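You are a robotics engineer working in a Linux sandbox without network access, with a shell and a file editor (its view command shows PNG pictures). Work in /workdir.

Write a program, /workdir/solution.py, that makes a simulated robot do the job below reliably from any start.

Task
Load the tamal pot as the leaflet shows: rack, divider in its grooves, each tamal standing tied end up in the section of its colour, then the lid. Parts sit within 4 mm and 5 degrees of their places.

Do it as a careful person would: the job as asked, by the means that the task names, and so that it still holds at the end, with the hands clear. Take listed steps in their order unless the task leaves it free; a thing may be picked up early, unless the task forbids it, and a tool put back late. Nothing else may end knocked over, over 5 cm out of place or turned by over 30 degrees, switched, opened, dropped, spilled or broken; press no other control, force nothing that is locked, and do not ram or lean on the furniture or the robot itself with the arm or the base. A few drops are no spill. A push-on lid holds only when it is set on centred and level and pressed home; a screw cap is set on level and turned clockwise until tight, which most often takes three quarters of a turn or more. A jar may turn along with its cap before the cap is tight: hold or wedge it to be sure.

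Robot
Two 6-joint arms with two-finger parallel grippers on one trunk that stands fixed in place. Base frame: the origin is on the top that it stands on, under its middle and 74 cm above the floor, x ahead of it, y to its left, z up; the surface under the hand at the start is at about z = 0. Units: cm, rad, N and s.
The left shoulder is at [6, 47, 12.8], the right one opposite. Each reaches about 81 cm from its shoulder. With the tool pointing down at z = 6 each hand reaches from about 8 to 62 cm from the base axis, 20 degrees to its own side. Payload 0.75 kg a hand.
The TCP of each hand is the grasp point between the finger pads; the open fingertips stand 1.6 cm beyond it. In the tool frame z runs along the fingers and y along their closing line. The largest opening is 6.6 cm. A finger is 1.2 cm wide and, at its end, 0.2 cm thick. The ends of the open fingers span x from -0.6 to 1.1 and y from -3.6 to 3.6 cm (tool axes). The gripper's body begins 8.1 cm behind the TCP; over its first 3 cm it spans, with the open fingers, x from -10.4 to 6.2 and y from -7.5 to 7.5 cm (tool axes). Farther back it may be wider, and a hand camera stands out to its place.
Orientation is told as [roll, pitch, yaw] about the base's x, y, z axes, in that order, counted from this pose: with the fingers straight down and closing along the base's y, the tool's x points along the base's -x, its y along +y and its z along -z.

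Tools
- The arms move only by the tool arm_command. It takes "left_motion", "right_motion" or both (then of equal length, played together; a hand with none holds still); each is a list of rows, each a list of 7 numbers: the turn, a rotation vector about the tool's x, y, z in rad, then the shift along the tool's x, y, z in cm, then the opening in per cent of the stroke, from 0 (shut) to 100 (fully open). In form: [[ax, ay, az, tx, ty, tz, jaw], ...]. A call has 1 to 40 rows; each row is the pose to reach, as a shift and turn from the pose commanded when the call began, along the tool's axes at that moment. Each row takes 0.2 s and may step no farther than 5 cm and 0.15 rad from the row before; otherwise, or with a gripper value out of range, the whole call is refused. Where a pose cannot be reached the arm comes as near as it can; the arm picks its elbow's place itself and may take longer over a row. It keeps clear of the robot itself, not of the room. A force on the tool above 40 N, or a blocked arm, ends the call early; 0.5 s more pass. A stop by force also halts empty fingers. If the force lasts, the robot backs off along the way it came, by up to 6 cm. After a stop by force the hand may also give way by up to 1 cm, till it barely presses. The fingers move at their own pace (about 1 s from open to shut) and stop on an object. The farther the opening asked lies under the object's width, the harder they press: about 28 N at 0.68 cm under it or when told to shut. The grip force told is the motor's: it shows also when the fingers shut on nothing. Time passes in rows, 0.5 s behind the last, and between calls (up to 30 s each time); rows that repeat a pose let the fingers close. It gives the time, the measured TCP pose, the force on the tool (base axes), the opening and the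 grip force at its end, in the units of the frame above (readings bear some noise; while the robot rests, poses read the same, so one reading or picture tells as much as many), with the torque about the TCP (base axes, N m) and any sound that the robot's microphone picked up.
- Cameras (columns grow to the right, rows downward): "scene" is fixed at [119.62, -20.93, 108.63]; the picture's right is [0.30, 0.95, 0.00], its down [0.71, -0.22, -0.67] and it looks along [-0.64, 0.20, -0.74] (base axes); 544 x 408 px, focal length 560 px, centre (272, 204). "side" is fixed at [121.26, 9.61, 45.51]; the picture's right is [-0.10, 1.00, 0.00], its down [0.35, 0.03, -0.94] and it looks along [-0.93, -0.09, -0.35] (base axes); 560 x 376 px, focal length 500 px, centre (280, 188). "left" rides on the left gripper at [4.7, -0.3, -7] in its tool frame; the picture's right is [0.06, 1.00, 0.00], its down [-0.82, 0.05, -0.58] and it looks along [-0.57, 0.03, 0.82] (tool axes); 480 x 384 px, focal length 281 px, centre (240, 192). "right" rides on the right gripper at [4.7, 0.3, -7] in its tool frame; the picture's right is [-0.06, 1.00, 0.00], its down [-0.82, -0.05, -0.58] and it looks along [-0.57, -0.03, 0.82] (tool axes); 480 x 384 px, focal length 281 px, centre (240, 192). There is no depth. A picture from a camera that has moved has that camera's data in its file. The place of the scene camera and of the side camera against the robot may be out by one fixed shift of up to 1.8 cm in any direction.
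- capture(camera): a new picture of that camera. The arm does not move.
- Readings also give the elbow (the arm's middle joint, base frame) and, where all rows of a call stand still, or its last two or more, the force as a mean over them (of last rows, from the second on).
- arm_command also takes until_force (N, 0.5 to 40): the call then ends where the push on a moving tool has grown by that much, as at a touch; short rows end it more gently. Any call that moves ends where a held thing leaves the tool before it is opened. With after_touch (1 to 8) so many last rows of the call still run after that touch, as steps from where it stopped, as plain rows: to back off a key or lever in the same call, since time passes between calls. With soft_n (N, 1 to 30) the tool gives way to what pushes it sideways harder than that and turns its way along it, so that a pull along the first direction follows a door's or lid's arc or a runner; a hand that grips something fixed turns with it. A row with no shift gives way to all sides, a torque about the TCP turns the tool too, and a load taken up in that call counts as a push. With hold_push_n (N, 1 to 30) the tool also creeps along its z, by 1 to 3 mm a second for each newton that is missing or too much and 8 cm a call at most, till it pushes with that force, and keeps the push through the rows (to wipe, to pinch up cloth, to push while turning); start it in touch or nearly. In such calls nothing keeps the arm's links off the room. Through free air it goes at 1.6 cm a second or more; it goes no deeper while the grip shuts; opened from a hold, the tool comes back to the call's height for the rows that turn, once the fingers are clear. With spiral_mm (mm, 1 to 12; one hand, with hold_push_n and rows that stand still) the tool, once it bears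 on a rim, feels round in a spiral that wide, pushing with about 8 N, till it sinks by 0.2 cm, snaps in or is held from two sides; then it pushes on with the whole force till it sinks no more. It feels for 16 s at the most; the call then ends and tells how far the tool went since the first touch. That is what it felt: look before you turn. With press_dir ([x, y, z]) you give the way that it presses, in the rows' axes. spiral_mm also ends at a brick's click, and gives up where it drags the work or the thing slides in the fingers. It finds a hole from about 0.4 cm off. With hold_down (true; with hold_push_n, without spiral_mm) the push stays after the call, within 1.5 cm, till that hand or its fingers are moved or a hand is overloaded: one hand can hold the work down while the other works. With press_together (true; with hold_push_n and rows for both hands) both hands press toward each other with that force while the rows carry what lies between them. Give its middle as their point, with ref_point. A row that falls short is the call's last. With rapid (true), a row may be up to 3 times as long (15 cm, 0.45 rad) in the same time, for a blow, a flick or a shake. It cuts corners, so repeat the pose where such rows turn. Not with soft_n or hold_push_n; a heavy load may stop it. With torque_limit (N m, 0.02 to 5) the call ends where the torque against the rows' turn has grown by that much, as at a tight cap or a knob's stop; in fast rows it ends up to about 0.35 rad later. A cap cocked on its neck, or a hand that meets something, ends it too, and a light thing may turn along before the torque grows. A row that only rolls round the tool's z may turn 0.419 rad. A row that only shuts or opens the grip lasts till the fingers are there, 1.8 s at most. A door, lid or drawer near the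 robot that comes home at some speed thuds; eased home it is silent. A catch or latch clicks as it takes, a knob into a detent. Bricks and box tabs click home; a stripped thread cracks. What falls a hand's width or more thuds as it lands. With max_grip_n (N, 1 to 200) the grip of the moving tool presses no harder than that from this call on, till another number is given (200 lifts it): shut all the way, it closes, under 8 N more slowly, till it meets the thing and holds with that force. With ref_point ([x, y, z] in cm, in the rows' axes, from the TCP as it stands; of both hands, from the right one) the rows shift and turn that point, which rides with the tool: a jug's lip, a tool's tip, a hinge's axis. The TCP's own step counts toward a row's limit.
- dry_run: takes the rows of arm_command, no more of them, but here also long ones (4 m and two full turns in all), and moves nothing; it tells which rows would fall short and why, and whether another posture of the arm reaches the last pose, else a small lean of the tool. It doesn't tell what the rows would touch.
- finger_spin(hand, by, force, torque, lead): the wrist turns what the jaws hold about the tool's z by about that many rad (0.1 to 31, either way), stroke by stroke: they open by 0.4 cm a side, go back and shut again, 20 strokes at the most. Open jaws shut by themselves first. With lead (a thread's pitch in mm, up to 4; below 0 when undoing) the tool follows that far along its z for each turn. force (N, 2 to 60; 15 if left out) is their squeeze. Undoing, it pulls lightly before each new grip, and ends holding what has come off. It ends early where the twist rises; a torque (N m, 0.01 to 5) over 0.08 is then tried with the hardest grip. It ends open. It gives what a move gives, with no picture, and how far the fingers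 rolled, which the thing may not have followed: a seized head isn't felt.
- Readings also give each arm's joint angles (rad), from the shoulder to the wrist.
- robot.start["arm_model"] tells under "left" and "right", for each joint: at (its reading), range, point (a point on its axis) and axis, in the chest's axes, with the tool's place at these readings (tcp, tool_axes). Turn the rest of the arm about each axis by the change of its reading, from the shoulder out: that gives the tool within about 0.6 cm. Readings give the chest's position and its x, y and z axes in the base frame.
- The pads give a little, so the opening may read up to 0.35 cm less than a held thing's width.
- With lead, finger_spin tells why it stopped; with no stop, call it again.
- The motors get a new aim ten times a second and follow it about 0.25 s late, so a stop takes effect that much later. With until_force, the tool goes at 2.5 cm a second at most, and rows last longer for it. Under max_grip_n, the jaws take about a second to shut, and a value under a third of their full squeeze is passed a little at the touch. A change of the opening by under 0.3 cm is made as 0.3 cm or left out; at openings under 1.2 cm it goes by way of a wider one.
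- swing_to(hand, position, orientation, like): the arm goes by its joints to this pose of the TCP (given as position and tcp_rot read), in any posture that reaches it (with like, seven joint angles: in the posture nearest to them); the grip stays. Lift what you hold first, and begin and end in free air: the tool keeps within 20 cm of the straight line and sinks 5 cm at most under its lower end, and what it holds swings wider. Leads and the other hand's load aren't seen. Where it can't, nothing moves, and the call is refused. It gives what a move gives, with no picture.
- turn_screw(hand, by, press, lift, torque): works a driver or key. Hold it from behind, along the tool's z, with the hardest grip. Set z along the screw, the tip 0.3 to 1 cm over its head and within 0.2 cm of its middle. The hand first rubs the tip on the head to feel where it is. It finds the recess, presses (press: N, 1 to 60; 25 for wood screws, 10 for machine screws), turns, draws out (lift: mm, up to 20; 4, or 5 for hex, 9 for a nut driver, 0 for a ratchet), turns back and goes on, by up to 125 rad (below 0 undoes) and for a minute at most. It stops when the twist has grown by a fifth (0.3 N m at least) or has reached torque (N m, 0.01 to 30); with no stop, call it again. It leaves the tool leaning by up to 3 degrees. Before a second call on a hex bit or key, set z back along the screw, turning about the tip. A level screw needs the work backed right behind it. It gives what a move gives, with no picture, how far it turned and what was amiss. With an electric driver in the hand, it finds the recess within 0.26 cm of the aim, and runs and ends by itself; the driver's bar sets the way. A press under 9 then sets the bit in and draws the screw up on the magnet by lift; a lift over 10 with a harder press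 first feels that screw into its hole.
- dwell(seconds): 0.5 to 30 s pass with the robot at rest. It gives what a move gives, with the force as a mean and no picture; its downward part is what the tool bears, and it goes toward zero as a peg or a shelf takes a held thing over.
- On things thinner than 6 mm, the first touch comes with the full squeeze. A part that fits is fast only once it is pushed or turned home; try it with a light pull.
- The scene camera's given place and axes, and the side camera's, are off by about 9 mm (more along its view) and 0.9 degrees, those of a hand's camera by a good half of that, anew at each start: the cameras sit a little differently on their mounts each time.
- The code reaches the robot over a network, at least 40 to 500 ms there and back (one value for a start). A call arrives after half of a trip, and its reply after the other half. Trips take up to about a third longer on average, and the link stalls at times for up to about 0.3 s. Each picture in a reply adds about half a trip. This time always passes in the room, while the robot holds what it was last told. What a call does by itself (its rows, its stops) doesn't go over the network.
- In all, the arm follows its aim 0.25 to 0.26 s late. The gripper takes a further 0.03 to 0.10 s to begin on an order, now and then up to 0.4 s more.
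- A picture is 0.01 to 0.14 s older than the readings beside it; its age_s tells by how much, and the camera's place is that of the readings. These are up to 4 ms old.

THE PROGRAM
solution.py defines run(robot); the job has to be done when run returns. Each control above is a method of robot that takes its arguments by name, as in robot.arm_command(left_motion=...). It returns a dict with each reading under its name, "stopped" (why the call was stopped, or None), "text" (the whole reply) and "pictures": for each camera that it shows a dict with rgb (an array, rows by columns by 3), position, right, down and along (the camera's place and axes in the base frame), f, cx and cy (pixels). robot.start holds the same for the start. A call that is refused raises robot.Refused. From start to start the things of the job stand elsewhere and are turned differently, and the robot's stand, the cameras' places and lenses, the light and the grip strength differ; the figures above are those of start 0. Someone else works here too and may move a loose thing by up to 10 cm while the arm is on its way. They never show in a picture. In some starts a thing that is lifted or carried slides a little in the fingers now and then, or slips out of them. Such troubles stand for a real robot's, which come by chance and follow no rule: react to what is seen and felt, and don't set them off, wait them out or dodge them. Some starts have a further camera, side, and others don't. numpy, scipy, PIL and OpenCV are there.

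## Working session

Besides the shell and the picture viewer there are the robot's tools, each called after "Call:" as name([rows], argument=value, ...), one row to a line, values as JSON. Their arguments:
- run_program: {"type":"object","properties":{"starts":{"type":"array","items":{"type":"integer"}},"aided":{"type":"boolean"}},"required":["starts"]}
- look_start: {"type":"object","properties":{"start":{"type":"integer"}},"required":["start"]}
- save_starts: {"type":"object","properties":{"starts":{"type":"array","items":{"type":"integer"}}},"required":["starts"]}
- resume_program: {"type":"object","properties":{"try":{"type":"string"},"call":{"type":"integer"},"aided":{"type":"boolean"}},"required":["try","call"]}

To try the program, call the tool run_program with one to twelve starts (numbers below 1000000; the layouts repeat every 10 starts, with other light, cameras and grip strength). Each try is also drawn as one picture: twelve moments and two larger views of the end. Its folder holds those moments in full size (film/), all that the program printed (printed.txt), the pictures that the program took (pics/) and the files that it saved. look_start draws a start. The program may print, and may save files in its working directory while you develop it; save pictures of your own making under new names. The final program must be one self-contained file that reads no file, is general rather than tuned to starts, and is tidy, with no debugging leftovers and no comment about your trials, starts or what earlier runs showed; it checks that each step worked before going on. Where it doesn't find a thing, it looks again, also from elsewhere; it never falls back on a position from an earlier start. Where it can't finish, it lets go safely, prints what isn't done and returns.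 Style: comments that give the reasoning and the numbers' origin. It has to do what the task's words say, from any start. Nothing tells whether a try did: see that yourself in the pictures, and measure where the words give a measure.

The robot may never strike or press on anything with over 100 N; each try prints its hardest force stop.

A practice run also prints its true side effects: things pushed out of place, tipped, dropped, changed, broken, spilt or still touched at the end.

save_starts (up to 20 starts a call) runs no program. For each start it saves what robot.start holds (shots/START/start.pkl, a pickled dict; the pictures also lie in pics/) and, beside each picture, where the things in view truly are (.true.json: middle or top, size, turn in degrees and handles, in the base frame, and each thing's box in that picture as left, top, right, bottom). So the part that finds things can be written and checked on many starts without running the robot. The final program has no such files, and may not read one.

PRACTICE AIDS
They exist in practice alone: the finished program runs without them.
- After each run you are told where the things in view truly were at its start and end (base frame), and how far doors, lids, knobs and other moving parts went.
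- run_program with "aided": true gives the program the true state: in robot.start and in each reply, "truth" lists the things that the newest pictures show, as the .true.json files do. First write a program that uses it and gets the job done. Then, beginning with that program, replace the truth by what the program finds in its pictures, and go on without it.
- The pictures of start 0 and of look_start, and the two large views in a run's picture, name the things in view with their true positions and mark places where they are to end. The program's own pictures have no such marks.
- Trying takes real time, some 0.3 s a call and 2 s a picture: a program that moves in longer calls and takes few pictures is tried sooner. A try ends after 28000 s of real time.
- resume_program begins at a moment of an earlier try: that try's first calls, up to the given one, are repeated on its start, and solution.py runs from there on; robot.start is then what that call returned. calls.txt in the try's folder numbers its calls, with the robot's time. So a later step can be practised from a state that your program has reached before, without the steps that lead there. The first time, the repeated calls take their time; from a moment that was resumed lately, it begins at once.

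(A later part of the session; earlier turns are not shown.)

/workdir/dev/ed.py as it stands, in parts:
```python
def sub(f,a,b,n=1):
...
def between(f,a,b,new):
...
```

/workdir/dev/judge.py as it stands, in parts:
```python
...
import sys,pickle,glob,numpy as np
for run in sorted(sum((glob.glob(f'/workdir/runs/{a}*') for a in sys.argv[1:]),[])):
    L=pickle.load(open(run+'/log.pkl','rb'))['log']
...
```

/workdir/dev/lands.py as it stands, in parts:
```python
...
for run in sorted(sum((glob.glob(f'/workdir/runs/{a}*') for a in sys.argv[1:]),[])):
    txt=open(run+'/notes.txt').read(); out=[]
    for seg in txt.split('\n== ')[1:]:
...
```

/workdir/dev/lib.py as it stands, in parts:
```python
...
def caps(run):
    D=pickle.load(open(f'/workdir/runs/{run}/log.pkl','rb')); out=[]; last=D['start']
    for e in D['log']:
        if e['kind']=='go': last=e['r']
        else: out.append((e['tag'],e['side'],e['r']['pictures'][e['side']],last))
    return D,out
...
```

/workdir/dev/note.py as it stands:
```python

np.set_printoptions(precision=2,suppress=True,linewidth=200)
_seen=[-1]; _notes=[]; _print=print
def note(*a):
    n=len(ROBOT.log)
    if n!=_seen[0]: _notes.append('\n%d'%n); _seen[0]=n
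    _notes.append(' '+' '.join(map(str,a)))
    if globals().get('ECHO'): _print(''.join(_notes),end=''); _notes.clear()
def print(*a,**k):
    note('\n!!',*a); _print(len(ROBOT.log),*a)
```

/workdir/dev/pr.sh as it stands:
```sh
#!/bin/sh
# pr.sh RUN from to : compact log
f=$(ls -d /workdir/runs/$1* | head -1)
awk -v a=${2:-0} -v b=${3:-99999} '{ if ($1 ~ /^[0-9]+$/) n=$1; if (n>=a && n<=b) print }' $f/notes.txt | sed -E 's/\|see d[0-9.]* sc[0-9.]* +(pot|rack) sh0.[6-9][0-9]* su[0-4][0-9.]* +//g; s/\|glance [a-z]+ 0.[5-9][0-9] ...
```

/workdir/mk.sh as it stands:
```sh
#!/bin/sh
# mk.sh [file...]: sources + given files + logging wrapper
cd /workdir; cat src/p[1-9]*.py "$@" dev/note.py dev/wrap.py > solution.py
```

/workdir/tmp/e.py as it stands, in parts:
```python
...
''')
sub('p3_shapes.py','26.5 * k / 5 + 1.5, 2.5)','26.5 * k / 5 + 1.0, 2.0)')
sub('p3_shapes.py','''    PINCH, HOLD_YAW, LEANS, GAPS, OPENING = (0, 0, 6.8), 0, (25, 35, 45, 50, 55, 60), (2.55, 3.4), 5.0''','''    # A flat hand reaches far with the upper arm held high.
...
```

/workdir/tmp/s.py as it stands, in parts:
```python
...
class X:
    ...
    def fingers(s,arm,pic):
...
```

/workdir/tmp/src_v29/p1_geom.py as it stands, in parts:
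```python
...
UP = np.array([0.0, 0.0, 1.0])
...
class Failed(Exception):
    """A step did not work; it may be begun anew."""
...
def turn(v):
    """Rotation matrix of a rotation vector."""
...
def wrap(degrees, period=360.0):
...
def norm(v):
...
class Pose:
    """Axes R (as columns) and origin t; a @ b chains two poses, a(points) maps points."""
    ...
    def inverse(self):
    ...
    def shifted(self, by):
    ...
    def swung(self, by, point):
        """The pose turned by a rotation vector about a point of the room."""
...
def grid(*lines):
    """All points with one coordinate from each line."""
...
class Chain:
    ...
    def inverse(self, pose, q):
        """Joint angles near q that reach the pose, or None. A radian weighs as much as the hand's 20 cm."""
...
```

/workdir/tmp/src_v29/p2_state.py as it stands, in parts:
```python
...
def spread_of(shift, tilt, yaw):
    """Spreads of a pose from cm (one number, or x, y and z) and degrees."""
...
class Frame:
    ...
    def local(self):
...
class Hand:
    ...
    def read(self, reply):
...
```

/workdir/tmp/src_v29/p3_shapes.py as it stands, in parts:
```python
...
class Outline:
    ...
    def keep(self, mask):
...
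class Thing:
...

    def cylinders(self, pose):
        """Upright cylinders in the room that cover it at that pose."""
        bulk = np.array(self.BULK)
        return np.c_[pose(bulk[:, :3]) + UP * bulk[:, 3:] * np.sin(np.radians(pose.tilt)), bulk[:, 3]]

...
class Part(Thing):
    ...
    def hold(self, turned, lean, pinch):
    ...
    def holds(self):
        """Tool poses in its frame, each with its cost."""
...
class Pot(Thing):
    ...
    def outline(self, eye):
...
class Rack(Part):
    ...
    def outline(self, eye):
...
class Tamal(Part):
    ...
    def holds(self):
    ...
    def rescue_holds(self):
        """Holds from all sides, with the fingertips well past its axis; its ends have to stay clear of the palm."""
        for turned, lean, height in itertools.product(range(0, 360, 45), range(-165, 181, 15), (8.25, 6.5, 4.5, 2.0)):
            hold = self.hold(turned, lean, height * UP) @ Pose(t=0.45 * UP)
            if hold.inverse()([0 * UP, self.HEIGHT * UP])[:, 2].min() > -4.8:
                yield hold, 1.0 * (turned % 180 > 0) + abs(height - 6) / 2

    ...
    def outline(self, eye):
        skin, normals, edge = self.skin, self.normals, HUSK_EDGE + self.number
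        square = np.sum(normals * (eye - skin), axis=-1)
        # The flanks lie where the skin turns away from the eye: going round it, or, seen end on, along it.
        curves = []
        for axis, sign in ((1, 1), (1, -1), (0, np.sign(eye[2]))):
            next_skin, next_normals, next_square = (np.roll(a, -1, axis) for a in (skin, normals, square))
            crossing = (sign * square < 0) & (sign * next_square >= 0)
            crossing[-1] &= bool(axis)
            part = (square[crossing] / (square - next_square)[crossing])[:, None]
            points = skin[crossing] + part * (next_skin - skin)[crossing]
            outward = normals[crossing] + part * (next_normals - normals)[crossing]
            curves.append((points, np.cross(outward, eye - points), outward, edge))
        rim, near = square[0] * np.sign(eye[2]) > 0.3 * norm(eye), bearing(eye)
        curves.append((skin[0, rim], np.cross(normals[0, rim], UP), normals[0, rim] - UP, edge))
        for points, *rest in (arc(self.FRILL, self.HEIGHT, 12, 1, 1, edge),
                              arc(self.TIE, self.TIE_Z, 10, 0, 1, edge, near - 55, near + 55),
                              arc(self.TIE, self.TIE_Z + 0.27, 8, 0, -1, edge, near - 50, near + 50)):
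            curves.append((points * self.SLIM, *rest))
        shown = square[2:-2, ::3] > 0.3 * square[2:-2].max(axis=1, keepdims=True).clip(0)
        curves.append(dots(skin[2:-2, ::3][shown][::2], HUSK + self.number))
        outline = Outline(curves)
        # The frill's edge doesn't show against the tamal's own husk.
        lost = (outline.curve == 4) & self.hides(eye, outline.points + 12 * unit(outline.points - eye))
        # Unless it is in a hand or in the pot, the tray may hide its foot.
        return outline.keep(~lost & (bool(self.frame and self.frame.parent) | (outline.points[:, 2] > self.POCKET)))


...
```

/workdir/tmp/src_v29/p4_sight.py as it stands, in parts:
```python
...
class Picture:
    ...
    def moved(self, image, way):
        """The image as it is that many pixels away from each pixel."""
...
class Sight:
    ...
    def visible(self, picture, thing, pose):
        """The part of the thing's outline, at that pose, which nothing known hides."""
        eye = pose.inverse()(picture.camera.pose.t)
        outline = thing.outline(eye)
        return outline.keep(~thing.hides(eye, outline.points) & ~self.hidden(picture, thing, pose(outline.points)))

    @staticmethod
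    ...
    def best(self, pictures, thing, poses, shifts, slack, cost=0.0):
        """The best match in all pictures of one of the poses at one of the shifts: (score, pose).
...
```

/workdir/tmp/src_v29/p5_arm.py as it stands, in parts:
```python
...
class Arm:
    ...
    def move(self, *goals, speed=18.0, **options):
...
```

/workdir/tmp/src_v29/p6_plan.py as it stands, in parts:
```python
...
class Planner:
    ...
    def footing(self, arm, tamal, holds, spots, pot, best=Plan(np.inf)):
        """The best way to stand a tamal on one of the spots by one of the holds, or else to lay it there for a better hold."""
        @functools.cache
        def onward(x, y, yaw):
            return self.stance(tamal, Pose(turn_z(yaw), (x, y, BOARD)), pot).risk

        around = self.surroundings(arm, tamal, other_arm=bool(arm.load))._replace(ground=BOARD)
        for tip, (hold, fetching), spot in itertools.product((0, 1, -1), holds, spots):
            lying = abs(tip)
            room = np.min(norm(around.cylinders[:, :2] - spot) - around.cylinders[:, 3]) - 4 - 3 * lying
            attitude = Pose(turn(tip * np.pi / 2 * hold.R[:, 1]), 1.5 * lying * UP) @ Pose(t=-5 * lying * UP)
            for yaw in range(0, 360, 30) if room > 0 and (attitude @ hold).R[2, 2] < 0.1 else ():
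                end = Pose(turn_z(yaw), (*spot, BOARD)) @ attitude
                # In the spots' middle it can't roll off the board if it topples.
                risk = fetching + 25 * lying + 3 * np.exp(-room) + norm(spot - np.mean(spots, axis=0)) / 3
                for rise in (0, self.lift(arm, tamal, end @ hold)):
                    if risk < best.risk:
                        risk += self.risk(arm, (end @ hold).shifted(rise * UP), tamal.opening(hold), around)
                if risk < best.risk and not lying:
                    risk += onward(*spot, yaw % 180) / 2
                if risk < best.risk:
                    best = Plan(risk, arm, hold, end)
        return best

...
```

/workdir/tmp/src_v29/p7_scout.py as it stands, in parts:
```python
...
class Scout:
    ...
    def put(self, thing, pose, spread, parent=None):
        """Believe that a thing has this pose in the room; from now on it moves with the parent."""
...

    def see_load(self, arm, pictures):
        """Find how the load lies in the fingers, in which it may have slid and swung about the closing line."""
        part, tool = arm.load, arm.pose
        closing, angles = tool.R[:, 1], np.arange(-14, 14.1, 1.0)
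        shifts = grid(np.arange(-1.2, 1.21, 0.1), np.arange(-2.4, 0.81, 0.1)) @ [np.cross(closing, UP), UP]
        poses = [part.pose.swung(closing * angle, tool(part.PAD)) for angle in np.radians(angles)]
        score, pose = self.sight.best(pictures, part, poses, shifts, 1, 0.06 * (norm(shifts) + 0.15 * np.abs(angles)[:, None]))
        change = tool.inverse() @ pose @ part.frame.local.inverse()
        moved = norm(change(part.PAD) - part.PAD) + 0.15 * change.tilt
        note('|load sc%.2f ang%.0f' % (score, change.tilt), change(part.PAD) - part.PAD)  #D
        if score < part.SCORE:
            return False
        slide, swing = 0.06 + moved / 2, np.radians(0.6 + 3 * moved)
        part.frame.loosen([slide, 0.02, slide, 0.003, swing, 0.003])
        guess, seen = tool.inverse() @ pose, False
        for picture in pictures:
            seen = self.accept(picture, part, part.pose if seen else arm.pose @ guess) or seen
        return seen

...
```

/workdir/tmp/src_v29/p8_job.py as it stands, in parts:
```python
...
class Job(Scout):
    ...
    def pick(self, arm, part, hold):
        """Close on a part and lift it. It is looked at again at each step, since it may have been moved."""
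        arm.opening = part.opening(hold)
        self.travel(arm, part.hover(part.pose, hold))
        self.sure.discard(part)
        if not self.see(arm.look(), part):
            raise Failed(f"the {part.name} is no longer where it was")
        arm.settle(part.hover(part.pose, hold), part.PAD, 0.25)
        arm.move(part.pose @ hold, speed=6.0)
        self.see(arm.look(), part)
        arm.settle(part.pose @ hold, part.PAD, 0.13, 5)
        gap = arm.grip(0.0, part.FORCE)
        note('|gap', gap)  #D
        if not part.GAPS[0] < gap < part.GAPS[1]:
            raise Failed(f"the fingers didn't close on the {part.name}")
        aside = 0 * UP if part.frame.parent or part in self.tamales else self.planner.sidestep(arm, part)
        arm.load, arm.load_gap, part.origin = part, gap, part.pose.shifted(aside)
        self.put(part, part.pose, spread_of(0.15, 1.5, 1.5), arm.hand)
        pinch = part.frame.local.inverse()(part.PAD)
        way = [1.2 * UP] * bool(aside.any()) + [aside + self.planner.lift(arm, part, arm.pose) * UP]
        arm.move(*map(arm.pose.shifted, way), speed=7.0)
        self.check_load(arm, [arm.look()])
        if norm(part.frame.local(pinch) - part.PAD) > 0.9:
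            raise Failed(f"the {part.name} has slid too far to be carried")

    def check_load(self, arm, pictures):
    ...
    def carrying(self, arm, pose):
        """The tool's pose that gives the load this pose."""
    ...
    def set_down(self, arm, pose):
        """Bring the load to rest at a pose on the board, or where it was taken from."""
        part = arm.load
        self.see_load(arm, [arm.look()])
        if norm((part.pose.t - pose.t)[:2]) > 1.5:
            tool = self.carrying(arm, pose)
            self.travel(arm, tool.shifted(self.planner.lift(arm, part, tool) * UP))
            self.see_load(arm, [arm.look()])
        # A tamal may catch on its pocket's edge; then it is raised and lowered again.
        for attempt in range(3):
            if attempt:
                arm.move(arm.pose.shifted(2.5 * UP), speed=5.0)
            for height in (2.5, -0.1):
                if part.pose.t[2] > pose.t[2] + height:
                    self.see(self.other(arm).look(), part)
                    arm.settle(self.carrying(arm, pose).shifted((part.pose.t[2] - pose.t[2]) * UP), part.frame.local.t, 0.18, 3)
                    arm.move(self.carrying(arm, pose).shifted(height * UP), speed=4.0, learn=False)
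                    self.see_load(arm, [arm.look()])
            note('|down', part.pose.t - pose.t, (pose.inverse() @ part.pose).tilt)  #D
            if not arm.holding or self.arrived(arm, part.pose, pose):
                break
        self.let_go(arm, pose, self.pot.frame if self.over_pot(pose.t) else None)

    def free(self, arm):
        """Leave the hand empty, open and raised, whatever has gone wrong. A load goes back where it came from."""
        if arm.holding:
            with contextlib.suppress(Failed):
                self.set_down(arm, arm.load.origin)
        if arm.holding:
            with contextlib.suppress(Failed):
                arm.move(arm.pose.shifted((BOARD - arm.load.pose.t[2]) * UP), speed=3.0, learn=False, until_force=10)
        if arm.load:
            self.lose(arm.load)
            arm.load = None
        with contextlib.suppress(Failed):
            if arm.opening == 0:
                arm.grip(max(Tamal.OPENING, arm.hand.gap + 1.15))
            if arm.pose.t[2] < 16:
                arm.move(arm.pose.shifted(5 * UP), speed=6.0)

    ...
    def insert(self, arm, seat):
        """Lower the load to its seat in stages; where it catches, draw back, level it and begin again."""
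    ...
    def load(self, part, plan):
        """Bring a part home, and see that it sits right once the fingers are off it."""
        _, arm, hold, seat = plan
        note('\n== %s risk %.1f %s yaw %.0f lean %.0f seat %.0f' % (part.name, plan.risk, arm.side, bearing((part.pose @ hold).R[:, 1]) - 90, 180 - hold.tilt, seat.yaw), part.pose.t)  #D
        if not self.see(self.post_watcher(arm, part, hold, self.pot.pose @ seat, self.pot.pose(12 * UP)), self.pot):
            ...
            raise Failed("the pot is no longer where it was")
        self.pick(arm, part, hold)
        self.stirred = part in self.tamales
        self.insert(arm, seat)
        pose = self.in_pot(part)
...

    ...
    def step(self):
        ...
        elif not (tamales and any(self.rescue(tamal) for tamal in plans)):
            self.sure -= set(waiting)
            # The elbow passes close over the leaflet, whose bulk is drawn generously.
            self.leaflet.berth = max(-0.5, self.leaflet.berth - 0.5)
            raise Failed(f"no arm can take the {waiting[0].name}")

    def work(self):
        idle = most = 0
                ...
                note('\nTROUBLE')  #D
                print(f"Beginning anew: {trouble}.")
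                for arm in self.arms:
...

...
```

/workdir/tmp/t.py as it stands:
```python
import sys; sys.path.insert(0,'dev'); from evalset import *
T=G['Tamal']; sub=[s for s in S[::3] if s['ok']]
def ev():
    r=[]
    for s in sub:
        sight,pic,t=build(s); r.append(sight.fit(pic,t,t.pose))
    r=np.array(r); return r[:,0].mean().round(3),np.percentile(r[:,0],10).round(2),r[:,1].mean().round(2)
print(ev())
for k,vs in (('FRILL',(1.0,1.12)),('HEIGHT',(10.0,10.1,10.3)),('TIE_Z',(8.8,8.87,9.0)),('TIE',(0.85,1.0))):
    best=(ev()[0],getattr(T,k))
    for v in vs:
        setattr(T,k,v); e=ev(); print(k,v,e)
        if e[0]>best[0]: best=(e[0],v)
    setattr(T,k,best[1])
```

```bash
cd /workdir; W=230 dev/pr.sh 031_start21 172 330 | grep -v '^TROUBLE' | head -120
```

```text
173 |gap 2.63 |load sc0.69 ang0 [-0.37 0. 0.56] sh0.83 su0.8 
!! INJECT green tamal [17.5 11.4 13.5]
!! injected slip.
179 |glance leaflet 0.76
181 |see d0.30 sc0.60 sh0.78 su0.7 |see d0.60 sc0.44 sh0.00 su0.0 REJ |see d0.28 sc0.73 sh0.79 su0.5 
183 |see d0.23 sc0.69 sh0.81 su0.4 |see d0.60 sc0.59 sh0.90 su1.1 |see d0.12 sc0.61 sh0.70 su1.9 
185 |see d0.24 sc0.70 sh0.74 su1.4 |see d0.30 sc0.38 sh0.00 su0.0 REJ |see d0.13 sc0.68 sh0.74 su1.0 
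187 |see d0.25 sc0.70 sh0.65 su0.4 |see d0.29 sc0.69 sh0.89 su1.8 |see d0.10 sc0.72 sh0.86 su2.3 |hunt green tamal sc0.60 [17.6 11.06 3.24] axis [0. 0.04 1. ]
189 |see d0.17 sc0.61 sh0.76 su1.5 
== green tamal risk 5.7 left yaw 44 lean 30 seat 180 [17.6 11.31 3.24]
195 |see d0.40 sc0.59 sh0.76 su1.4 
198 |see d0.12 sc0.60 sh0.81 su3.5 
201 |gap 2.56
203 |gap 2.56 |load sc0.61 ang0 [-0.35 -0.01 0.78] sh0.77 su1.5 
206 |gap 2.56 |load sc0.68 ang2 [ 0.03 0. -0.14] sh0.84 su1.0 sh0.70 su1.8 |at [ 3.97 0.05 14.77] tilt [-0.4 -1.03] yaw 179.9 [1.0, -1.1, 0.1]
207 |to [3.9 0. 4.3]
209 |land [-0.05 0.23 0.1 ]
210 |land [-0.03 0.09 0.13]
214 |see d0.23 sc0.65 sh0.82 su0.8 |see d0.23 sc0.46 sh0.68 su1.4 |home [3.9 0.03 3.12] tilt [0.52 0.98] yaw 179.1
!! no arm can take the green tamal.
216 |glance leaflet 0.76
218 |see d0.26 sc0.69 sh0.77 su0.7 |see d0.11 sc0.00 pink tamal NO 
220 |see d0.22 sc0.44 sh0.65 su0.8 |see d0.11 sc0.33 sh0.75 su1.5 
222 |see d0.25 sc0.60 sh0.80 su1.0 |see d0.11 sc0.00 pink tamal NO 
224 |see d0.25 sc0.00 red tamal NO |see d0.24 sc0.68 sh0.80 su0.8 |hunt green tamal sc0.63 [24.9 16.52 2.99] axis [ 0.86 -0.49 -0.12] 
!! no arm can take the green tamal.
225 |glance leaflet 0.76
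227 |see d0.22 sc0.71 sh0.81 su0.8 |see d0.10 sc0.00 pink tamal NO 
229 |see d0.22 sc0.29 sh0.00 su0.0 REJ |see d0.22 sc0.20 pink tamal NO 
231 |see d0.23 sc0.69 sh0.82 su1.0 |see d0.10 sc0.00 pink tamal NO 
233 |see d0.23 sc0.03 red tamal NO |see d0.23 sc0.68 sh0.83 su0.9 |hunt green tamal sc0.63 [24.9 16.52 2.99] axis [ 0.86 -0.49 -0.12] 
!! no arm can take the green tamal.
234 |glance leaflet 0.76
236 |see d0.22 sc0.71 sh0.80 su0.8 |see d0.10 sc0.00 pink tamal NO 
238 |see d0.22 sc0.37 sh0.71 su0.3 |see d0.10 sc0.28 sh0.71 su0.3 
240 |see d0.23 sc0.67 sh0.82 su0.7 |see d0.10 sc0.00 pink tamal NO 
242 |see d0.23 sc0.01 red tamal NO |see d0.22 sc0.71 sh0.85 su0.9 |hunt green tamal sc0.64 [24.9 16.52 2.99] axis [ 0.86 -0.49 -0.12] 
!! no arm can take the green tamal.
243 |glance leaflet 0.76
245 |see d0.22 sc0.70 sh0.79 su0.7 |see d0.10 sc0.00 pink tamal NO 
247 |see d0.22 sc0.38 sh0.64 su0.5 |see d0.10 sc0.27 sh0.71 su0.5 
249 |see d0.22 sc0.72 sh0.76 su0.7 |see d0.10 sc0.00 pink tamal NO 
251 |see d0.23 sc0.00 red tamal NO |see d0.23 sc0.68 sh0.83 su0.7 |hunt green tamal sc0.61 [24.9 16.52 2.99] axis [ 0.86 -0.49 -0.12] 
!! no arm can take the green tamal.
252 |glance leaflet 0.76
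254 |see d0.22 sc0.71 sh0.79 su0.6 |see d0.10 sc0.00 pink tamal NO 
256 |see d0.22 sc0.38 sh0.50 su0.9 |see d0.10 sc0.27 sh0.71 su1.9 
258 |see d0.22 sc0.70 sh0.80 su0.8 |see d0.10 sc0.00 pink tamal NO 
260 |see d0.23 sc0.03 red tamal NO |see d0.22 sc0.70 sh0.81 su0.7 |hunt green tamal sc0.63 [24.9 16.52 2.99] axis [ 0.86 -0.49 -0.12] 
!! no arm can take the green tamal.
261 |glance leaflet 0.76
263 |see d0.22 sc0.72 sh0.80 su0.6 |see d0.09 sc0.00 pink tamal NO 
265 |see d0.22 sc0.39 sh0.54 su0.3 |see d0.10 sc0.17 pink tamal NO 
267 |see d0.22 sc0.69 sh0.80 su0.7 |see d0.10 sc0.00 pink tamal NO 
269 |see d0.23 sc0.02 red tamal NO |see d0.22 sc0.71 sh0.85 su0.7 |hunt green tamal sc0.64 [24.9 16.52 2.99] axis [ 0.86 -0.49 -0.12] 
!! no arm can take the green tamal.
270 |glance leaflet 0.76
272 |see d0.22 sc0.68 sh0.80 su0.7 |see d0.09 sc0.00 pink tamal NO 
274 |see d0.22 sc0.33 sh0.64 su0.6 |see d0.10 sc0.23 sh0.00 su0.0 REJ 
276 |see d0.22 sc0.67 sh0.80 su0.9 |see d0.10 sc0.00 pink tamal NO 
278 |see d0.23 sc0.03 red tamal NO |see d0.22 sc0.69 sh0.81 su0.7 |hunt green tamal sc0.66 [24.88 16.78 2.5 ] axis [ 0.84 -0.54 -0.05] 
== RESCUE green tamal risk 41.9 left lean 105 at 2.1 tool [ 0.17 -0.11 -0.98] end [48.22 5.45 2.7 ] 89.99999999999999 [ 0.13 -0.22 -0.97]
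282 |see d0.61 sc0.56 sh0.92 su2.5 
285 |see d0.19 sc0.51 sh0.90 su1.3 
287 |gap 3.38
289 |gap 3.38 |load sc0.24 ang8 [0.58 0.02 2.23] sh0.24 su1.8 REJ
290 |load sc0.24 ang8 [0.58 0.02 2.23] sh0.22 su1.9 REJ
292 |load sc0.21 ang8 [0.47 0.02 2.15]
293 |see d3.07 sc0.30 sh0.78 su3.3 
298 |load sc0.50 ang7 [-0.37 0. -1.15] sh0.00 su0.0 REJ
299 |see d1.49 sc0.75 sh0.88 su4.3 
!! STOP stopped in row 7 (left hand): the force on the tool passed its limit at 40 N (the readings are from after the stop)
!! the left arm was stopped in row 7 (left hand): the force on the tool passed its limit at 40 N (the readings are from after the stop).
304 |load sc0.21 ang10 [-0.69 0.02 0.99]
!! STOP stopped in row 2 (left hand): the force on the tool changed by as much as was asked
309 |glance leaflet 0.75
314 |see d0.32 sc0.09 pot NO |see d0.29 sc0.00 red tamal NO |see d0.32 sc0.00 red tamal NO
316 |see d0.17 sc0.00 red tamal NO |see d0.18 sc0.00 red tamal NO
318 |see d0.24 sc0.14 pot NO |see d0.24 sc0.00 red tamal NO |see d0.26 sc0.00 red tamal NO
320 |see d0.32 sc0.00 pot NO |see d0.30 sc0.00 red tamal NO |see d0.34 sc0.00 red tamal NO |hunt green tamal sc0.66 [50.49 2.71 11.8 ] axis [ 0.02 -0.02 -1. ] 
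== RESCUE green tamal risk 32.2 left lean 135 at 6.8 tool [ 0.52 -0.51 -0.69] end [48.22 5.45 2.7 ] 90.0 [ 0.35 -0.61 -0.71]
324 |see d0.42 sc0.32 sh0.00 su0.0 REJ 
!! the green tamal is no longer where it was.
326 |glance leaflet 0.76
329 |see d0.32 sc0.16 pot NO |see d0.29 sc0.00 red tamal NO |see d0.31 sc0.00 red tamal NO
```

View /workdir/runs/031_start21/film.png

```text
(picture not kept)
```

```bash
cd /workdir && cat > dev/slips.py <<'EOF'
"""slips.py RUN...: what followed each slip"""
import sys,glob,re
for run in sorted(sum((glob.glob(f'/workdir/runs/{a}*') for a in sys.argv[1:]),[])):
    try: lines=open(run+'/notes.txt').read().split('\n')
    except FileNotFoundError: continue
    print(run.split('/')[-1]); n=0; want=False
    for l in lines:
        m=re.match(r'^(\d+)',l)
        if m: n=int(m.group(1))
        if 'Beginning anew' in l and 'no arm' not in l: print('  ',n,l.split('anew: ')[1][:90].replace('the left arm was stopped in ','')); want=True
        if 'INJECT' in l: print('  ',n,l)
        if want and '|hunt' in l: print('      ',n,l[l.index('|hunt'):][:90]); want=False
        if 'RESCUE' in l: print('      ',n,l[:150]); want=True
        if '|down' in l: print('      ',n,l[l.index('|down'):][:60])
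EOF
python3 dev/slips.py 028_start2 029_start3 031_start22 031_start25 031_start26 | cut -c1-170
```

```text
028_start2
   40 the rack is no longer where it was.
   163 row 8 (left hand): the held thing left the tool.
       173 |hunt green tamal sc0.62 [ 4.82 18.98  1.2 ] axis [ 0.01 -0.    1.  ] 
   283 row 9 (left hand): the held thing left the tool.
       293 |hunt red tamal sc0.66 [15.02 28.52  1.05] axis [-0.  0.  1.] 
   394 row 7 (left hand): the held thing left the tool.
       404 |hunt pink tamal sc0.65 [ 9.74 24.09  1.21] axis [ 0.01 -0.03  1.  ] 
029_start3
   259 row 12 (left hand): the held thing left the tool.
       269 |hunt pink tamal sc0.59 [19.6  24.07  1.2 ] axis [ 0. -0.  1.] 
029_start30
029_start31
029_start32
   72 the divider has slid too far to be carried.
       73 |down [-0.19  0.24 -0.13] 0.8286828508313279
   351 the lid is no longer where it was.
029_start35
029_start36
029_start38
031_start22
   109 !! INJECT green tamal [23.5 18.1 19.6]
   112 injected slip.
       122 |hunt green tamal sc0.58 [30.45 21.26  2.46] axis [-0.2   0.98 -0.01] 
       122 == RESCUE green tamal risk 7.9 left lean 75 at 6.4 tool [ 0.05 -0.27 -0.96] end [47.04 -8.54  1.2 ] 0.0 [-0.   -0.97 -0.26]
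   144 row 9 (left hand): the held thing left the tool.
       156 |hunt green tamal sc0.70 [47.06 -8.74  1.29] axis [0.02 0.02 1.  ]
   195 row 6 (left hand): the held thing left the tool.
       206 |hunt green tamal sc0.66 [ 4.69 18.79  1.31] axis [0.03 0.01 1.  ] 
   219 !! INJECT green tamal [ 6.7 17.1 19.6]
   222 injected slip.
       232 |hunt green tamal sc0.46 [-3.92 23.63  1.05] axis [ 0.49 -0.83  0.26]
       272 == RESCUE green tamal risk 11.1 left lean 75 at 6.4 tool [ 0.24 -0.43 -0.87] end [51.06  1.24  1.2 ] 0.0 [ 0.48 -0.84 -0.26]
       295 |down [-0.01 -0.01 -0.26] 0.1784158607283908
       308 |hunt green tamal sc0.67 [53.79 -3.19  3.98] axis [-0.53  0.83 -0.16] 
       308 == RESCUE green tamal risk 10.0 left lean 60 at 6.3 tool [ 0.35 -0.53 -0.77] end [51.06  1.24  1.2 ] 0.0 [ 0.43 -0.75 -0.5 ]
   320 the green tamal has slid too far to be carried.
       331 |down [ 0.28 -0.14  0.25] 0.9413334971371577
       344 |hunt green tamal sc0.67 [53.17 -1.71  3.45] axis [-0.57  0.82 -0.08] 
       344 == RESCUE green tamal risk 10.0 left lean 60 at 6.3 tool [ 0.32 -0.47 -0.82] end [51.06  1.24  1.2 ] 0.0 [ 0.43 -0.75 -0.5 ]
       369 |down [ 0.14  0.14 -0.08] 0.5253606923682838
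       382 |hunt green tamal sc0.58 [50.73  1.84  1.34] axis [ 0.04 -0.04  1.  ] 
   386 the green tamal is no longer where it was.
       396 |hunt green tamal sc0.59 [51.    1.76  1.49] axis [0. 0. 1.] 
   410 row 13 (left hand): the held thing left the tool.
       420 |hunt green tamal sc0.61 [51.04  1.83  1.42] axis [0. 0. 1.] 
   457 row 7 (left hand): the held thing left the tool.
       467 |hunt red tamal sc0.66 [18.44 15.42  1.19] axis [-0.01  0.    1.  ] 
   530 the red tamal has slid too far to be carried.
       539 |down [ 0.13  0.03 -0.12] 0.9853590254174563
       551 |hunt red tamal sc0.60 [13.65 10.53  1.38] axis [0. 0. 1.] 
   563 !! INJECT red tamal [16.7  8.7 15.8]
   566 injected slip.
       576 |hunt red tamal sc0.70 [17.51  8.95  2.81] axis [ 0.15 -0.17  0.97]
   642 row 8 (left hand): the held thing left the tool.
       652 |hunt pink tamal sc0.65 [ 9.98 24.01  1.36] axis [0. 0. 1.] 
031_start25
   146 !! INJECT green tamal [ 6.5 17.1 12.8]
   149 injected slip.
       159 |hunt green tamal sc0.51 [-5.47 15.6   2.87] axis [ 0.04 -0.97 -0.24] 
       159 == RESCUE green tamal risk 33.2 left lean 150 at 2.4 tool [ 0.03 -0.72 -0.7 ] end [47.57 -2.97  2.7 ] 90.0 [-0.   -0.87 -0.5 ]
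       184 |down [ 0.37 -0.16  1.62] 1.4482893738443003
   188 row 9 (left hand): the arm was blocked (hand on something outs
       201 |hunt green tamal sc0.62 [46.9   1.15  3.51] axis [ 0.07 -0.98 -0.19] 
       201 == RESCUE green tamal risk 12.0 right lean 60 at 6.3 tool [-0.03  0.65 -0.76] end [46.12 -8.32  1.2 ] 0.0 [ 0.    0.87 -0.5 ]
       226 |down [0.   0.17 0.18] 0.4262575859919781
       238 |hunt green tamal sc0.70 [47.42 -7.96  1.36] axis [0.03 0.04 1.  ]
   246 the green tamal is no longer where it was.
       256 |hunt green tamal sc0.69 [47.78 -7.65  1.5 ] axis [-0. -0.  1.] 
   312 row 8 (left hand): the held thing left the tool.
       322 |hunt red tamal sc0.68 [18.4  15.22  0.94] axis [ 0.01 -0.02  1.  ] 
   382 !! INJECT red tamal [15.4  9.3 15.7]
   385 injected slip.
       395 |hunt red tamal sc0.56 [15.81  9.75  2.96] axis [-0.   -0.04  1.  ]
031_start26
   314 row 9 (left hand): the held thing left the tool.
       324 |hunt pink tamal sc0.58 [ 8.99 22.92  1.42] axis [-0.01  0.04  1.  ] 
```

```bash
cd /workdir && W=200 dev/pr.sh 031_start22 272 300; cat dev/moves.py | head -30; python3 - <<'EOF'
import pickle,numpy as np
L=pickle.load(open('runs/031_start22/log.pkl','rb'))['log']
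for i in range(286,302):
    n,k,r=L[i]
    if isinstance(r,str): print(i+1,n,r); continue
    t=[x for x in r.get('truth',[]) if x['name']=='green tamal' and x['centre'][0]>40]
    print(i+1,n,k.get('camera',''),len(k.get('left_motion',[])),r.get('left_position'),r.get('left_finger_gap'),r.get('left_force'),[(x['centre'],x['tilt']) for x in t])
EOF
```

```text
272 |see d0.26 sc0.66 sh0.83 su0.8 |see d0.11 sc0.37 sh0.50 su0.8 |see d0.12 sc0.56 sh0.70 su1.6 |hunt green tamal sc0.58 [ 0.57 16.51 3.79] axis [-0.48 0.84 -0.25] 
== RESCUE green tamal risk 11.1 left lean 75 at 6.4 tool [ 0.24 -0.43 -0.87] end [51.06 1.24 1.2 ] 0.0 [ 0.48 -0.84 -0.26]
276 |see d0.61 sc0.53 sh0.48 su1.8 
279 |see d0.30 sc0.50 sh0.45 su2.5 
282 |gap 2.56
284 |gap 2.43 |load sc0.16 ang2 [-1.23 -0. -0.31]
285 |load sc0.16 ang2 [-1.23 -0. -0.31]
288 |load sc0.15 ang14 [2.1 0.02 1.41]
289 |see d0.42 sc0.03 green tamal NO
292 |load sc0.15 ang0 [2.01 0.02 1.78]
293 |see d0.44 sc0.03 green tamal NO
295 |load sc0.18 ang14 [2.09 0.01 1.48] |down [-0.01 -0.01 -0.26] 0.1784158607283908
298 |glance leaflet 0.67
"""moves.py RUN [name part]: changes of the true poses of things that are not in a hand"""
import sys,pickle,glob,numpy as np
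for run in sorted(glob.glob(f'/workdir/runs/{sys.argv[1]}*')):
    D=pickle.load(open(run+'/log.pkl','rb')); print(run[-10:]); seen=set()
    for i,(n,k,r) in enumerate(D['log']):
        if isinstance(r,str) or n!='capture': continue
        for t in r.get('truth',[]):
            if len(sys.argv)>2 and sys.argv[2] not in t['name']: continue
            c=t['centre']
            if t['tilt']>=int(sys.argv[3] if len(sys.argv)>3 else 7):
                key=(t['name'],tuple(np.round(np.array(c)/1.0)),t['tilt']//4)
                if key not in seen: seen.add(key); print('  ',i+1,t['name'],c,'tilt',t['tilt'],'yaw',t['yaw'])
287 arm_command  26 [50.54, 1.44, 20.06] 2.43 [0.0, 0.2, -1.3] [([50.5, 0.0, 17.4], 72)]
288 capture left 0 None None None [([50.5, 0.0, 17.4], 72)]
289 capture right 0 None None None [([50.5, 0.0, 17.4], 72)]
290 arm_command  4 [50.81, 1.43, 19.81] 2.43 [-0.9, 0.2, -1.8] [([50.8, 0.0, 17.2], 72)]
291 arm_command  20 [51.15, 1.52, 11.82] 2.43 [1.4, -0.2, -0.8] [([50.8, -0.1, 9.0], 73)]
292 capture left 0 None None None [([50.8, -0.1, 9.0], 73)]
293 capture right 0 None None None [([50.8, -0.1, 9.0], 73)]
294 arm_command  8 [51.12, 1.57, 9.28] 2.43 [0.8, 0.2, -0.4] [([50.7, 0.0, 6.4], 73)]
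295 capture left 0 None None None [([50.7, 0.0, 6.4], 73)]
296 arm_command  3 [51.13, 1.58, 9.29] 3.84 [0.6, -0.3, 0.4] [([50.4, 0.9, 2.8], 91)]
297 arm_command  11 [51.13, 1.46, 14.62] 3.84 [1.0, -0.6, -0.6] [([50.4, 0.9, 2.8], 91)]
298 capture scene 0 None None None [([50.4, 0.9, 2.8], 91)]
299 arm_command  0 [51.11, 1.45, 14.66] 3.84 [0.6, -0.2, 0.1] [([50.4, 0.9, 2.8], 91)]
300 arm_command  40 [39.11, 0.19, 18.49] 6.59 [-0.1, -1.0, -1.5] [([50.4, 0.9, 2.8], 91)]
301 arm_command  35 [41.97, 10.19, 18.07] 6.59 [1.6, -1.7, 1.0] [([50.4, 0.9, 2.8], 91)]
302 capture left 0 None None None [([50.4, 0.9, 2.8], 91)]
```

```bash
cd /workdir && cp -r src tmp/src_v31 && cat dev/ed.py && cat dev/replay.py && python3 - <<'EOF'
import sys; sys.path.insert(0,'dev')
from ed import *
# wide search for a swung tamal
between('src/p7_scout.py','    def see_load(self, arm, pictures):','        change = tool.inverse() @ pose','''    def match_load(self, arm, pictures, pose, coarse=1):
        """The best match of the load if it has slid from that pose, and swung about the closing line: (score, pose)."""
        part, tool, step = arm.load, arm.pose, 0.1 * coarse
        closing, steps = tool.R[:, 1], np.arange(-14, 15)
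        shifts = grid(np.arange(-1.2, 1.21, step), np.arange(-2.4, 0.81, step)) @ [np.cross(closing, UP), UP]
        poses = [pose.swung(closing * angle, tool(part.PAD)) for angle in np.radians(steps * coarse ** 2)]
        return self.sight.best(pictures, part, poses, shifts, coarse, 0.06 * (norm(shifts) + 0.15 * np.abs(steps)[:, None]))

    def see_load(self, arm, pictures):
        """Find how the load lies in the fingers."""
        part, tool = arm.load, arm.pose
        score, pose = self.match_load(arm, pictures, part.pose)
        if part.origin.tilt > 20:
            # Taken up lying, it may have swung right round to hang by its weight.
            match = self.match_load(arm, pictures, self.match_load(arm, pictures, part.pose, 3)[1])
            note('|swing sc%.2f tilt %.0f' % (match[0], match[1].tilt))  #D
            if match[0] > max(score + 0.1, part.SCORE):
                score, pose = match
                self.put(part, pose, spread_of(0.2, 2, 2), arm.hand)
''')
EOF
sed -n '/def match_load/,/def calibrate/p' src/p7_scout.py
```

```text
def sub(f,a,b,n=1):
    f='/workdir/src/'+f if '/' not in f else f
    s=open(f).read(); assert s.count(a)>=1,(f,a); open(f,'w').write(s.replace(a,b) if n==0 else s.replace(a,b,n))
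def between(f,a,b,new):
    f='/workdir/src/'+f if '/' not in f else f
    s=open(f).read(); i=s.index(a); j=s.index(b,i) if b else len(s); open(f,'w').write(s[:i]+new+s[j:])
"""replay.py RUN [solution file] [call numbers to draw...]: runs a program against a logged try"""
import sys,pickle,glob,os,numpy as np,cv2
sys.path.insert(0,'/workdir'); from mont import mont
run=glob.glob(f'/workdir/runs/{sys.argv[1]}*')[0]; args=sys.argv[2:]
src=args.pop(0) if args and args[0].endswith('.py') else run+'/solution.py'
scale=float(os.environ.get('SC',1.3)); cols=int(os.environ.get('COLS',3))
want=[int(a) for a in args]
D=pickle.load(open(run+'/log.pkl','rb'))
sys.path.insert(0,'/workdir/dev'); from state import End,Refused,Mock
G={}; code=open(src).read().split('# ---- development wrapper')[0]; exec(compile(code,src,'exec'),G)
COL=[(0,255,255),(0,0,255),(255,255,0),(0,255,0),(255,0,255),(255,128,0),(255,255,255),(255,255,255),(255,255,255),(0,0,255)]+[(0,0,255)]*4
last={}; ims=[]; labs=[]
oi=G['Picture'].__init__
def pi(s,*a,**k): oi(s,*a,**k); last['pic']=s; last['n']=len(M.log)
G['Picture'].__init__=pi
si=G['Sight'].__init__
def s2(s,*a,**k): si(s,*a,**k); last['S']=s
G['Sight'].__init__=s2
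def draw():
    if last.get('pic') is None or last['n'] not in want: return
    pic,S=last['pic'],last['S']; last['pic']=None
    im=cv2.resize((pic.rgb[...,::-1]**0.85*255).astype(np.uint8),None,fx=scale,fy=scale,interpolation=cv2.INTER_CUBIC)
    if not os.environ.get('RAW'):
      for t in S.things+([pic.fingers] if pic.fingers else []):
        pose=t.pose; o=S.visible(pic,t,pose)
        if not len(o.points): continue
        at,n,d=S.drawn(pic,o,pose); cl=pic.clear(at)|(t is pic.fingers)
        for a,b,k,c,z in zip(at,n,o.kind,cl,d):
            if z<1 or not np.all(np.abs(a)<2000) or not c: continue
            p=(a+.5)*scale-.5; dot=k==G["LINE"] or k>=G["DOT"]
            cv2.line(im,tuple(np.int32(p*16)),tuple(np.int32((p+(0 if dot else 3)*b)*16)),COL[k],2 if dot else 1,cv2.LINE_AA,4)
    ims.append(im); labs.append(str(last['n']))
G['ECHO']=1
M=G['ROBOT']=Mock(D,max(want) if want else 10**6,draw)
try: G['run'](M)
except End: pass
except Exception:
    import traceback; traceback.print_exc()
draw()
if ims: mont(ims,'/workdir/tmp/m.png',min(cols,len(ims)),1,labs)
    def match_load(self, arm, pictures, pose, coarse=1):
        """The best match of the load if it has slid from that pose, and swung about the closing line: (score, pose)."""
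        part, tool, step = arm.load, arm.pose, 0.1 * coarse
        closing, steps = tool.R[:, 1], np.arange(-14, 15)
        shifts = grid(np.arange(-1.2, 1.21, step), np.arange(-2.4, 0.81, step)) @ [np.cross(closing, UP), UP]
        poses = [pose.swung(closing * angle, tool(part.PAD)) for angle in np.radians(steps * coarse ** 2)]
        return self.sight.best(pictures, part, poses, shifts, coarse, 0.06 * (norm(shifts) + 0.15 * np.abs(steps)[:, None]))

    def see_load(self, arm, pictures):
        """Find how the load lies in the fingers."""
        part, tool = arm.load, arm.pose
        score, pose = self.match_load(arm, pictures, part.pose)
        if part.origin.tilt > 20:
            # Taken up lying, it may have swung right round to hang by its weight.
            match = self.match_load(arm, pictures, self.match_load(arm, pictures, part.pose, 3)[1])
            note('|swing sc%.2f tilt %.0f' % (match[0], match[1].tilt))  #D
            if match[0] > max(score + 0.1, part.SCORE):
                score, pose = match
                self.put(part, pose, spread_of(0.2, 2, 2), arm.hand)
        change = tool.inverse() @ pose @ part.frame.local.inverse()
        moved = norm(change(part.PAD) - part.PAD) + 0.15 * change.tilt
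        note('|load sc%.2f ang%.0f' % (score, change.tilt), change(part.PAD) - part.PAD)  #D
        if score < part.SCORE:
            return False
        slide, swing = 0.06 + moved / 2, np.radians(0.6 + 3 * moved)
        part.frame.loosen([slide, 0.02, slide, 0.003, swing, 0.003])
        guess, seen = tool.inverse() @ pose, False
        for picture in pictures:
            seen = self.accept(picture, part, part.pose if seen else arm.pose @ guess) or seen
        return seen

    def calibrate(self, arm, picture):
```

```bash
cd /workdir && ./mk.sh dev/faults.py && cp solution.py tmp/t.py && export OPENBLAS_NUM_THREADS=1 && (python3 dev/replay.py 031_start22 tmp/t.py 284 288 > tmp/o22.txt 2>&1; cp tmp/m.png tmp/m22.png) & 
cd /workdir && sleep 2 && export OPENBLAS_NUM_THREADS=1 && sed 's#tmp/m.png#tmp/m21.png#' dev/replay.py > tmp/replay21.py && python3 tmp/replay21.py 031_start21 tmp/t.py 289 292 > tmp/o21.txt 2>&1; wait; grep -a 'swing' tmp/o22.txt tmp/o21.txt | cut -c1-200; tail -n 3 tmp/o22.txt tmp/o21.txt | cut -c1-200
```

```text
tmp/o22.txt:135 |gap 3.26 |swing sc0.56 tilt 87 |load sc0.56 ang2 [-0.26 -0.    0.25] green tamal sh0.84 su1.8 
tmp/o22.txt:136 |swing sc0.67 tilt 87 |load sc0.67 ang0 [-0.24 -0.    0.15] green tamal sh0.84 su0.2 
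tmp/o22.txt:140 |swing sc0.60 tilt 1 |load sc0.60 ang0 [ 0. -0. -0.] green tamal sh0.74 su1.9 
tmp/o22.txt:284 |gap 2.43 |swing sc0.48 tilt 41 |load sc0.48 ang0 [0. 0. 0.] green tamal sh0.62 su2.3  
tmp/o22.txt:285 |swing sc0.59 tilt 38 |load sc0.59 ang0 [-0.03  0.   -0.14] green tamal sh0.66 su1.3 
tmp/o21.txt:289 |gap 3.38 |swing sc0.54 tilt 133 |load sc0.54 ang0 [ 0. -0. -0.] green tamal sh0.69 su1.3 
tmp/o21.txt:290 |swing sc0.54 tilt 133 |load sc0.54 ang1 [-0.17  0.    0.14] green tamal sh0.69 su1.9 
tmp/o21.txt:292 |swing sc0.52 tilt 131 |load sc0.52 ang1 [-0.67  0.    0.59] green tamal sh0.00 su0.0 REJ
==> tmp/o22.txt <==
!! Beginning anew: the green tamal has slid too far to be carried.284 Beginning anew: the green tamal has slid too far to be carried.

285 |swing sc0.59 tilt 38 |load sc0.59 ang0 [-0.03  0.   -0.14] green tamal sh0.66 su1.3 
==> tmp/o21.txt <==
!! Beginning anew: the left arm was left short of its aim.291 Beginning anew: the left arm was left short of its aim.

292 |swing sc0.52 tilt 131 |load sc0.52 ang1 [-0.67  0.    0.59] green tamal sh0.00 su0.0 REJ
```

```bash
cd /workdir && python3 - <<'EOF'
import pickle,numpy as np
for run,calls in (('031_start22',(284,285,288)),('031_start21',(289,290,292))):
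    L=pickle.load(open(f'runs/{run}/log.pkl','rb'))['log']
    for c in calls:
        n,k,r=L[c-1]
        print(run,c,n,[(x['centre'],x['tilt']) for x in r.get('truth',[]) if x['name']=='green tamal' and x['centre'][2]>10])
import sys; sys.path.insert(0,'dev')
from ed import *
# pocket mask only for upright tamales
sub('p3_shapes.py','''        # Unless it is in a hand or in the pot, the tray may hide its foot.
        return outline.keep(~lost & (bool(self.frame and self.frame.parent) | (outline.points[:, 2] > self.POCKET)))
''','''        return outline.keep(~lost)

    def sunk(self, pose):
        """The tray may hide its foot, unless it has fallen over or is in a hand or in the pot."""
        return self.POCKET if pose.tilt < 45 and not (self.frame and self.frame.parent) else super().sunk(pose)
''')
sub('p3_shapes.py','''    def cylinders(self, pose):
        """Upright cylinders in the room that cover it at that pose."""
''','''    def sunk(self, pose):
        """The height in its own frame up to which its outline isn't to be counted on."""
        return -np.inf

    def cylinders(self, pose):
        """Upright cylinders in the room that cover it at that pose."""
''')
sub('p4_sight.py','''        outline = thing.outline(eye)
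        return outline.keep(~thing.hides''','''        outline = thing.outline(eye)
        outline.keep(outline.points[:, 2] > thing.sunk(pose))
        return outline.keep(~thing.hides''')
# slide check belongs to loading
sub('p8_job.py','''        """Close on a part and lift it. It is looked at again at each step, since it may have been moved."""
''','''        """Close on a part and lift it; gives how far it has slid in the fingers.

        It is looked at again at each step, since it may have been moved.
        """
''')
sub('p8_job.py','''        if norm(part.frame.local(pinch) - part.PAD) > 0.9:
            raise Failed(f"the {part.name} has slid too far to be carried")
''','''        return norm(part.frame.local(pinch) - part.PAD)
''')
sub('p8_job.py','''        self.pick(arm, part, hold)
        self.stirred = part in self.tamales
''','''        if self.pick(arm, part, hold) > 0.9:
            raise Failed(f"the {part.name} has slid too far to be put in")
        self.stirred = part in self.tamales
''')
# guarded set-down
sub('p8_job.py','''                    arm.move(self.carrying(arm, pose).shifted(height * UP), speed=4.0, learn=False)
''','''                    with contextlib.suppress(Failed):
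                        arm.move(self.carrying(arm, pose).shifted(height * UP), speed=4.0, learn=False, until_force=12)
''')
# a blocked colour waits
sub('p8_job.py','''            self.sure -= set(waiting)
''','''            self.sure -= set(waiting)
            if tamales:
                # Those of another colour may be in the way, and the order among tamales does no harm.
                self.batches.remove(batch)
                self.batches.insert(-1, batch)
''')
# more ways to take and to stand a fallen tamal
sub('p3_shapes.py','itertools.product(range(0, 360, 45), range(-165, 181, 15), (8.25, 6.5, 4.5, 2.0)):','itertools.product(range(0, 360, 15), range(-165, 181, 15), (8.25, 6.5, 4.5, 2.0)):')
sub('p3_shapes.py','yield hold, 1.0 * (turned % 180 > 0) + abs(height - 6) / 2','yield hold, min(2.0, abs(wrap(turned, 180)) / 15) + abs(height - 6) / 2')
between('p6_plan.py','        for tip, (hold, fetching), spot in itertools.product((0, 1, -1), holds, spots):','            for yaw in range(0, 360, 30) if room','''        for tip, (hold, fetching), spot in itertools.product((0, 1, -1, 2), holds, spots):
            lying, middle = tip % 2, tamal.HEIGHT / 2
            room = np.min(norm(around.cylinders[:, :2] - spot) - around.cylinders[:, 3]) - 4 - 3 * lying
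            attitude = Pose(turn(tip * np.pi / 2 * hold.R[:, 1]), (1.5 if lying else middle) * UP) @ Pose(t=-middle * UP)
''')
sub('p6_plan.py','risk = fetching + 25 * lying + ','risk = fetching + 25 * abs(tip) + ')
sub('p6_plan.py','if risk < best.risk and not lying:','if risk < best.risk and not tip:')
sub('p6_plan.py','''        """The best way to stand a tamal on one of the spots by one of the holds, or else to lay it there for a better hold."""
''','''        """The best way to stand a tamal on one of the spots by one of the holds.

        Failing that, it is left there tipped by one or two quarter turns, to be taken anew by a better hold.
        """
''')
EOF
sed -n '/def footing/,/def safest/p' src/p6_plan.py
```

```text
031_start22 284 capture [([-2.5, 20.4, 12.7], 35)]
031_start22 285 capture [([-2.5, 20.4, 12.7], 35)]
031_start22 288 capture [([50.5, 0.0, 17.4], 72)]
031_start21 289 capture [([28.3, 14.6, 11.9], 142)]
031_start21 290 capture [([28.3, 14.6, 11.9], 142)]
031_start21 292 capture []
    def footing(self, arm, tamal, holds, spots, pot, best=Plan(np.inf)):
        """The best way to stand a tamal on one of the spots by one of the holds.

        Failing that, it is left there tipped by one or two quarter turns, to be taken anew by a better hold.
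        """
        @functools.cache
        def onward(x, y, yaw):
            return self.stance(tamal, Pose(turn_z(yaw), (x, y, BOARD)), pot).risk

        around = self.surroundings(arm, tamal, other_arm=bool(arm.load))._replace(ground=BOARD)
        for tip, (hold, fetching), spot in itertools.product((0, 1, -1, 2), holds, spots):
            lying, middle = tip % 2, tamal.HEIGHT / 2
            room = np.min(norm(around.cylinders[:, :2] - spot) - around.cylinders[:, 3]) - 4 - 3 * lying
            attitude = Pose(turn(tip * np.pi / 2 * hold.R[:, 1]), (1.5 if lying else middle) * UP) @ Pose(t=-middle * UP)
            for yaw in range(0, 360, 30) if room > 0 and (attitude @ hold).R[2, 2] < 0.1 else ():
                end = Pose(turn_z(yaw), (*spot, BOARD)) @ attitude
                # In the spots' middle it can't roll off the board if it topples.
                risk = fetching + 25 * abs(tip) + 3 * np.exp(-room) + norm(spot - np.mean(spots, axis=0)) / 3
                for rise in (0, self.lift(arm, tamal, end @ hold)):
                    if risk < best.risk:
                        risk += self.risk(arm, (end @ hold).shifted(rise * UP), tamal.opening(hold), around)
                if risk < best.risk and not tip:
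                    risk += onward(*spot, yaw % 180) / 2
                if risk < best.risk:
                    best = Plan(risk, arm, hold, end)
        return best

    def rescue(self, tamal, spots, pot):
        """The best way to take up a tamal in any attitude and give it a footing."""
        best = Plan(np.inf)
        for arm in self.arms:
            holds = sorted(self.fetches(arm, tamal, tamal.pose, tamal.rescue_holds(), lambda: best.risk), key=lambda hold: hold[1])
            best = self.footing(arm, tamal, holds[:30], spots, pot, best)
        return best

    def safest(self, arm, choices, keep_off=None):
```

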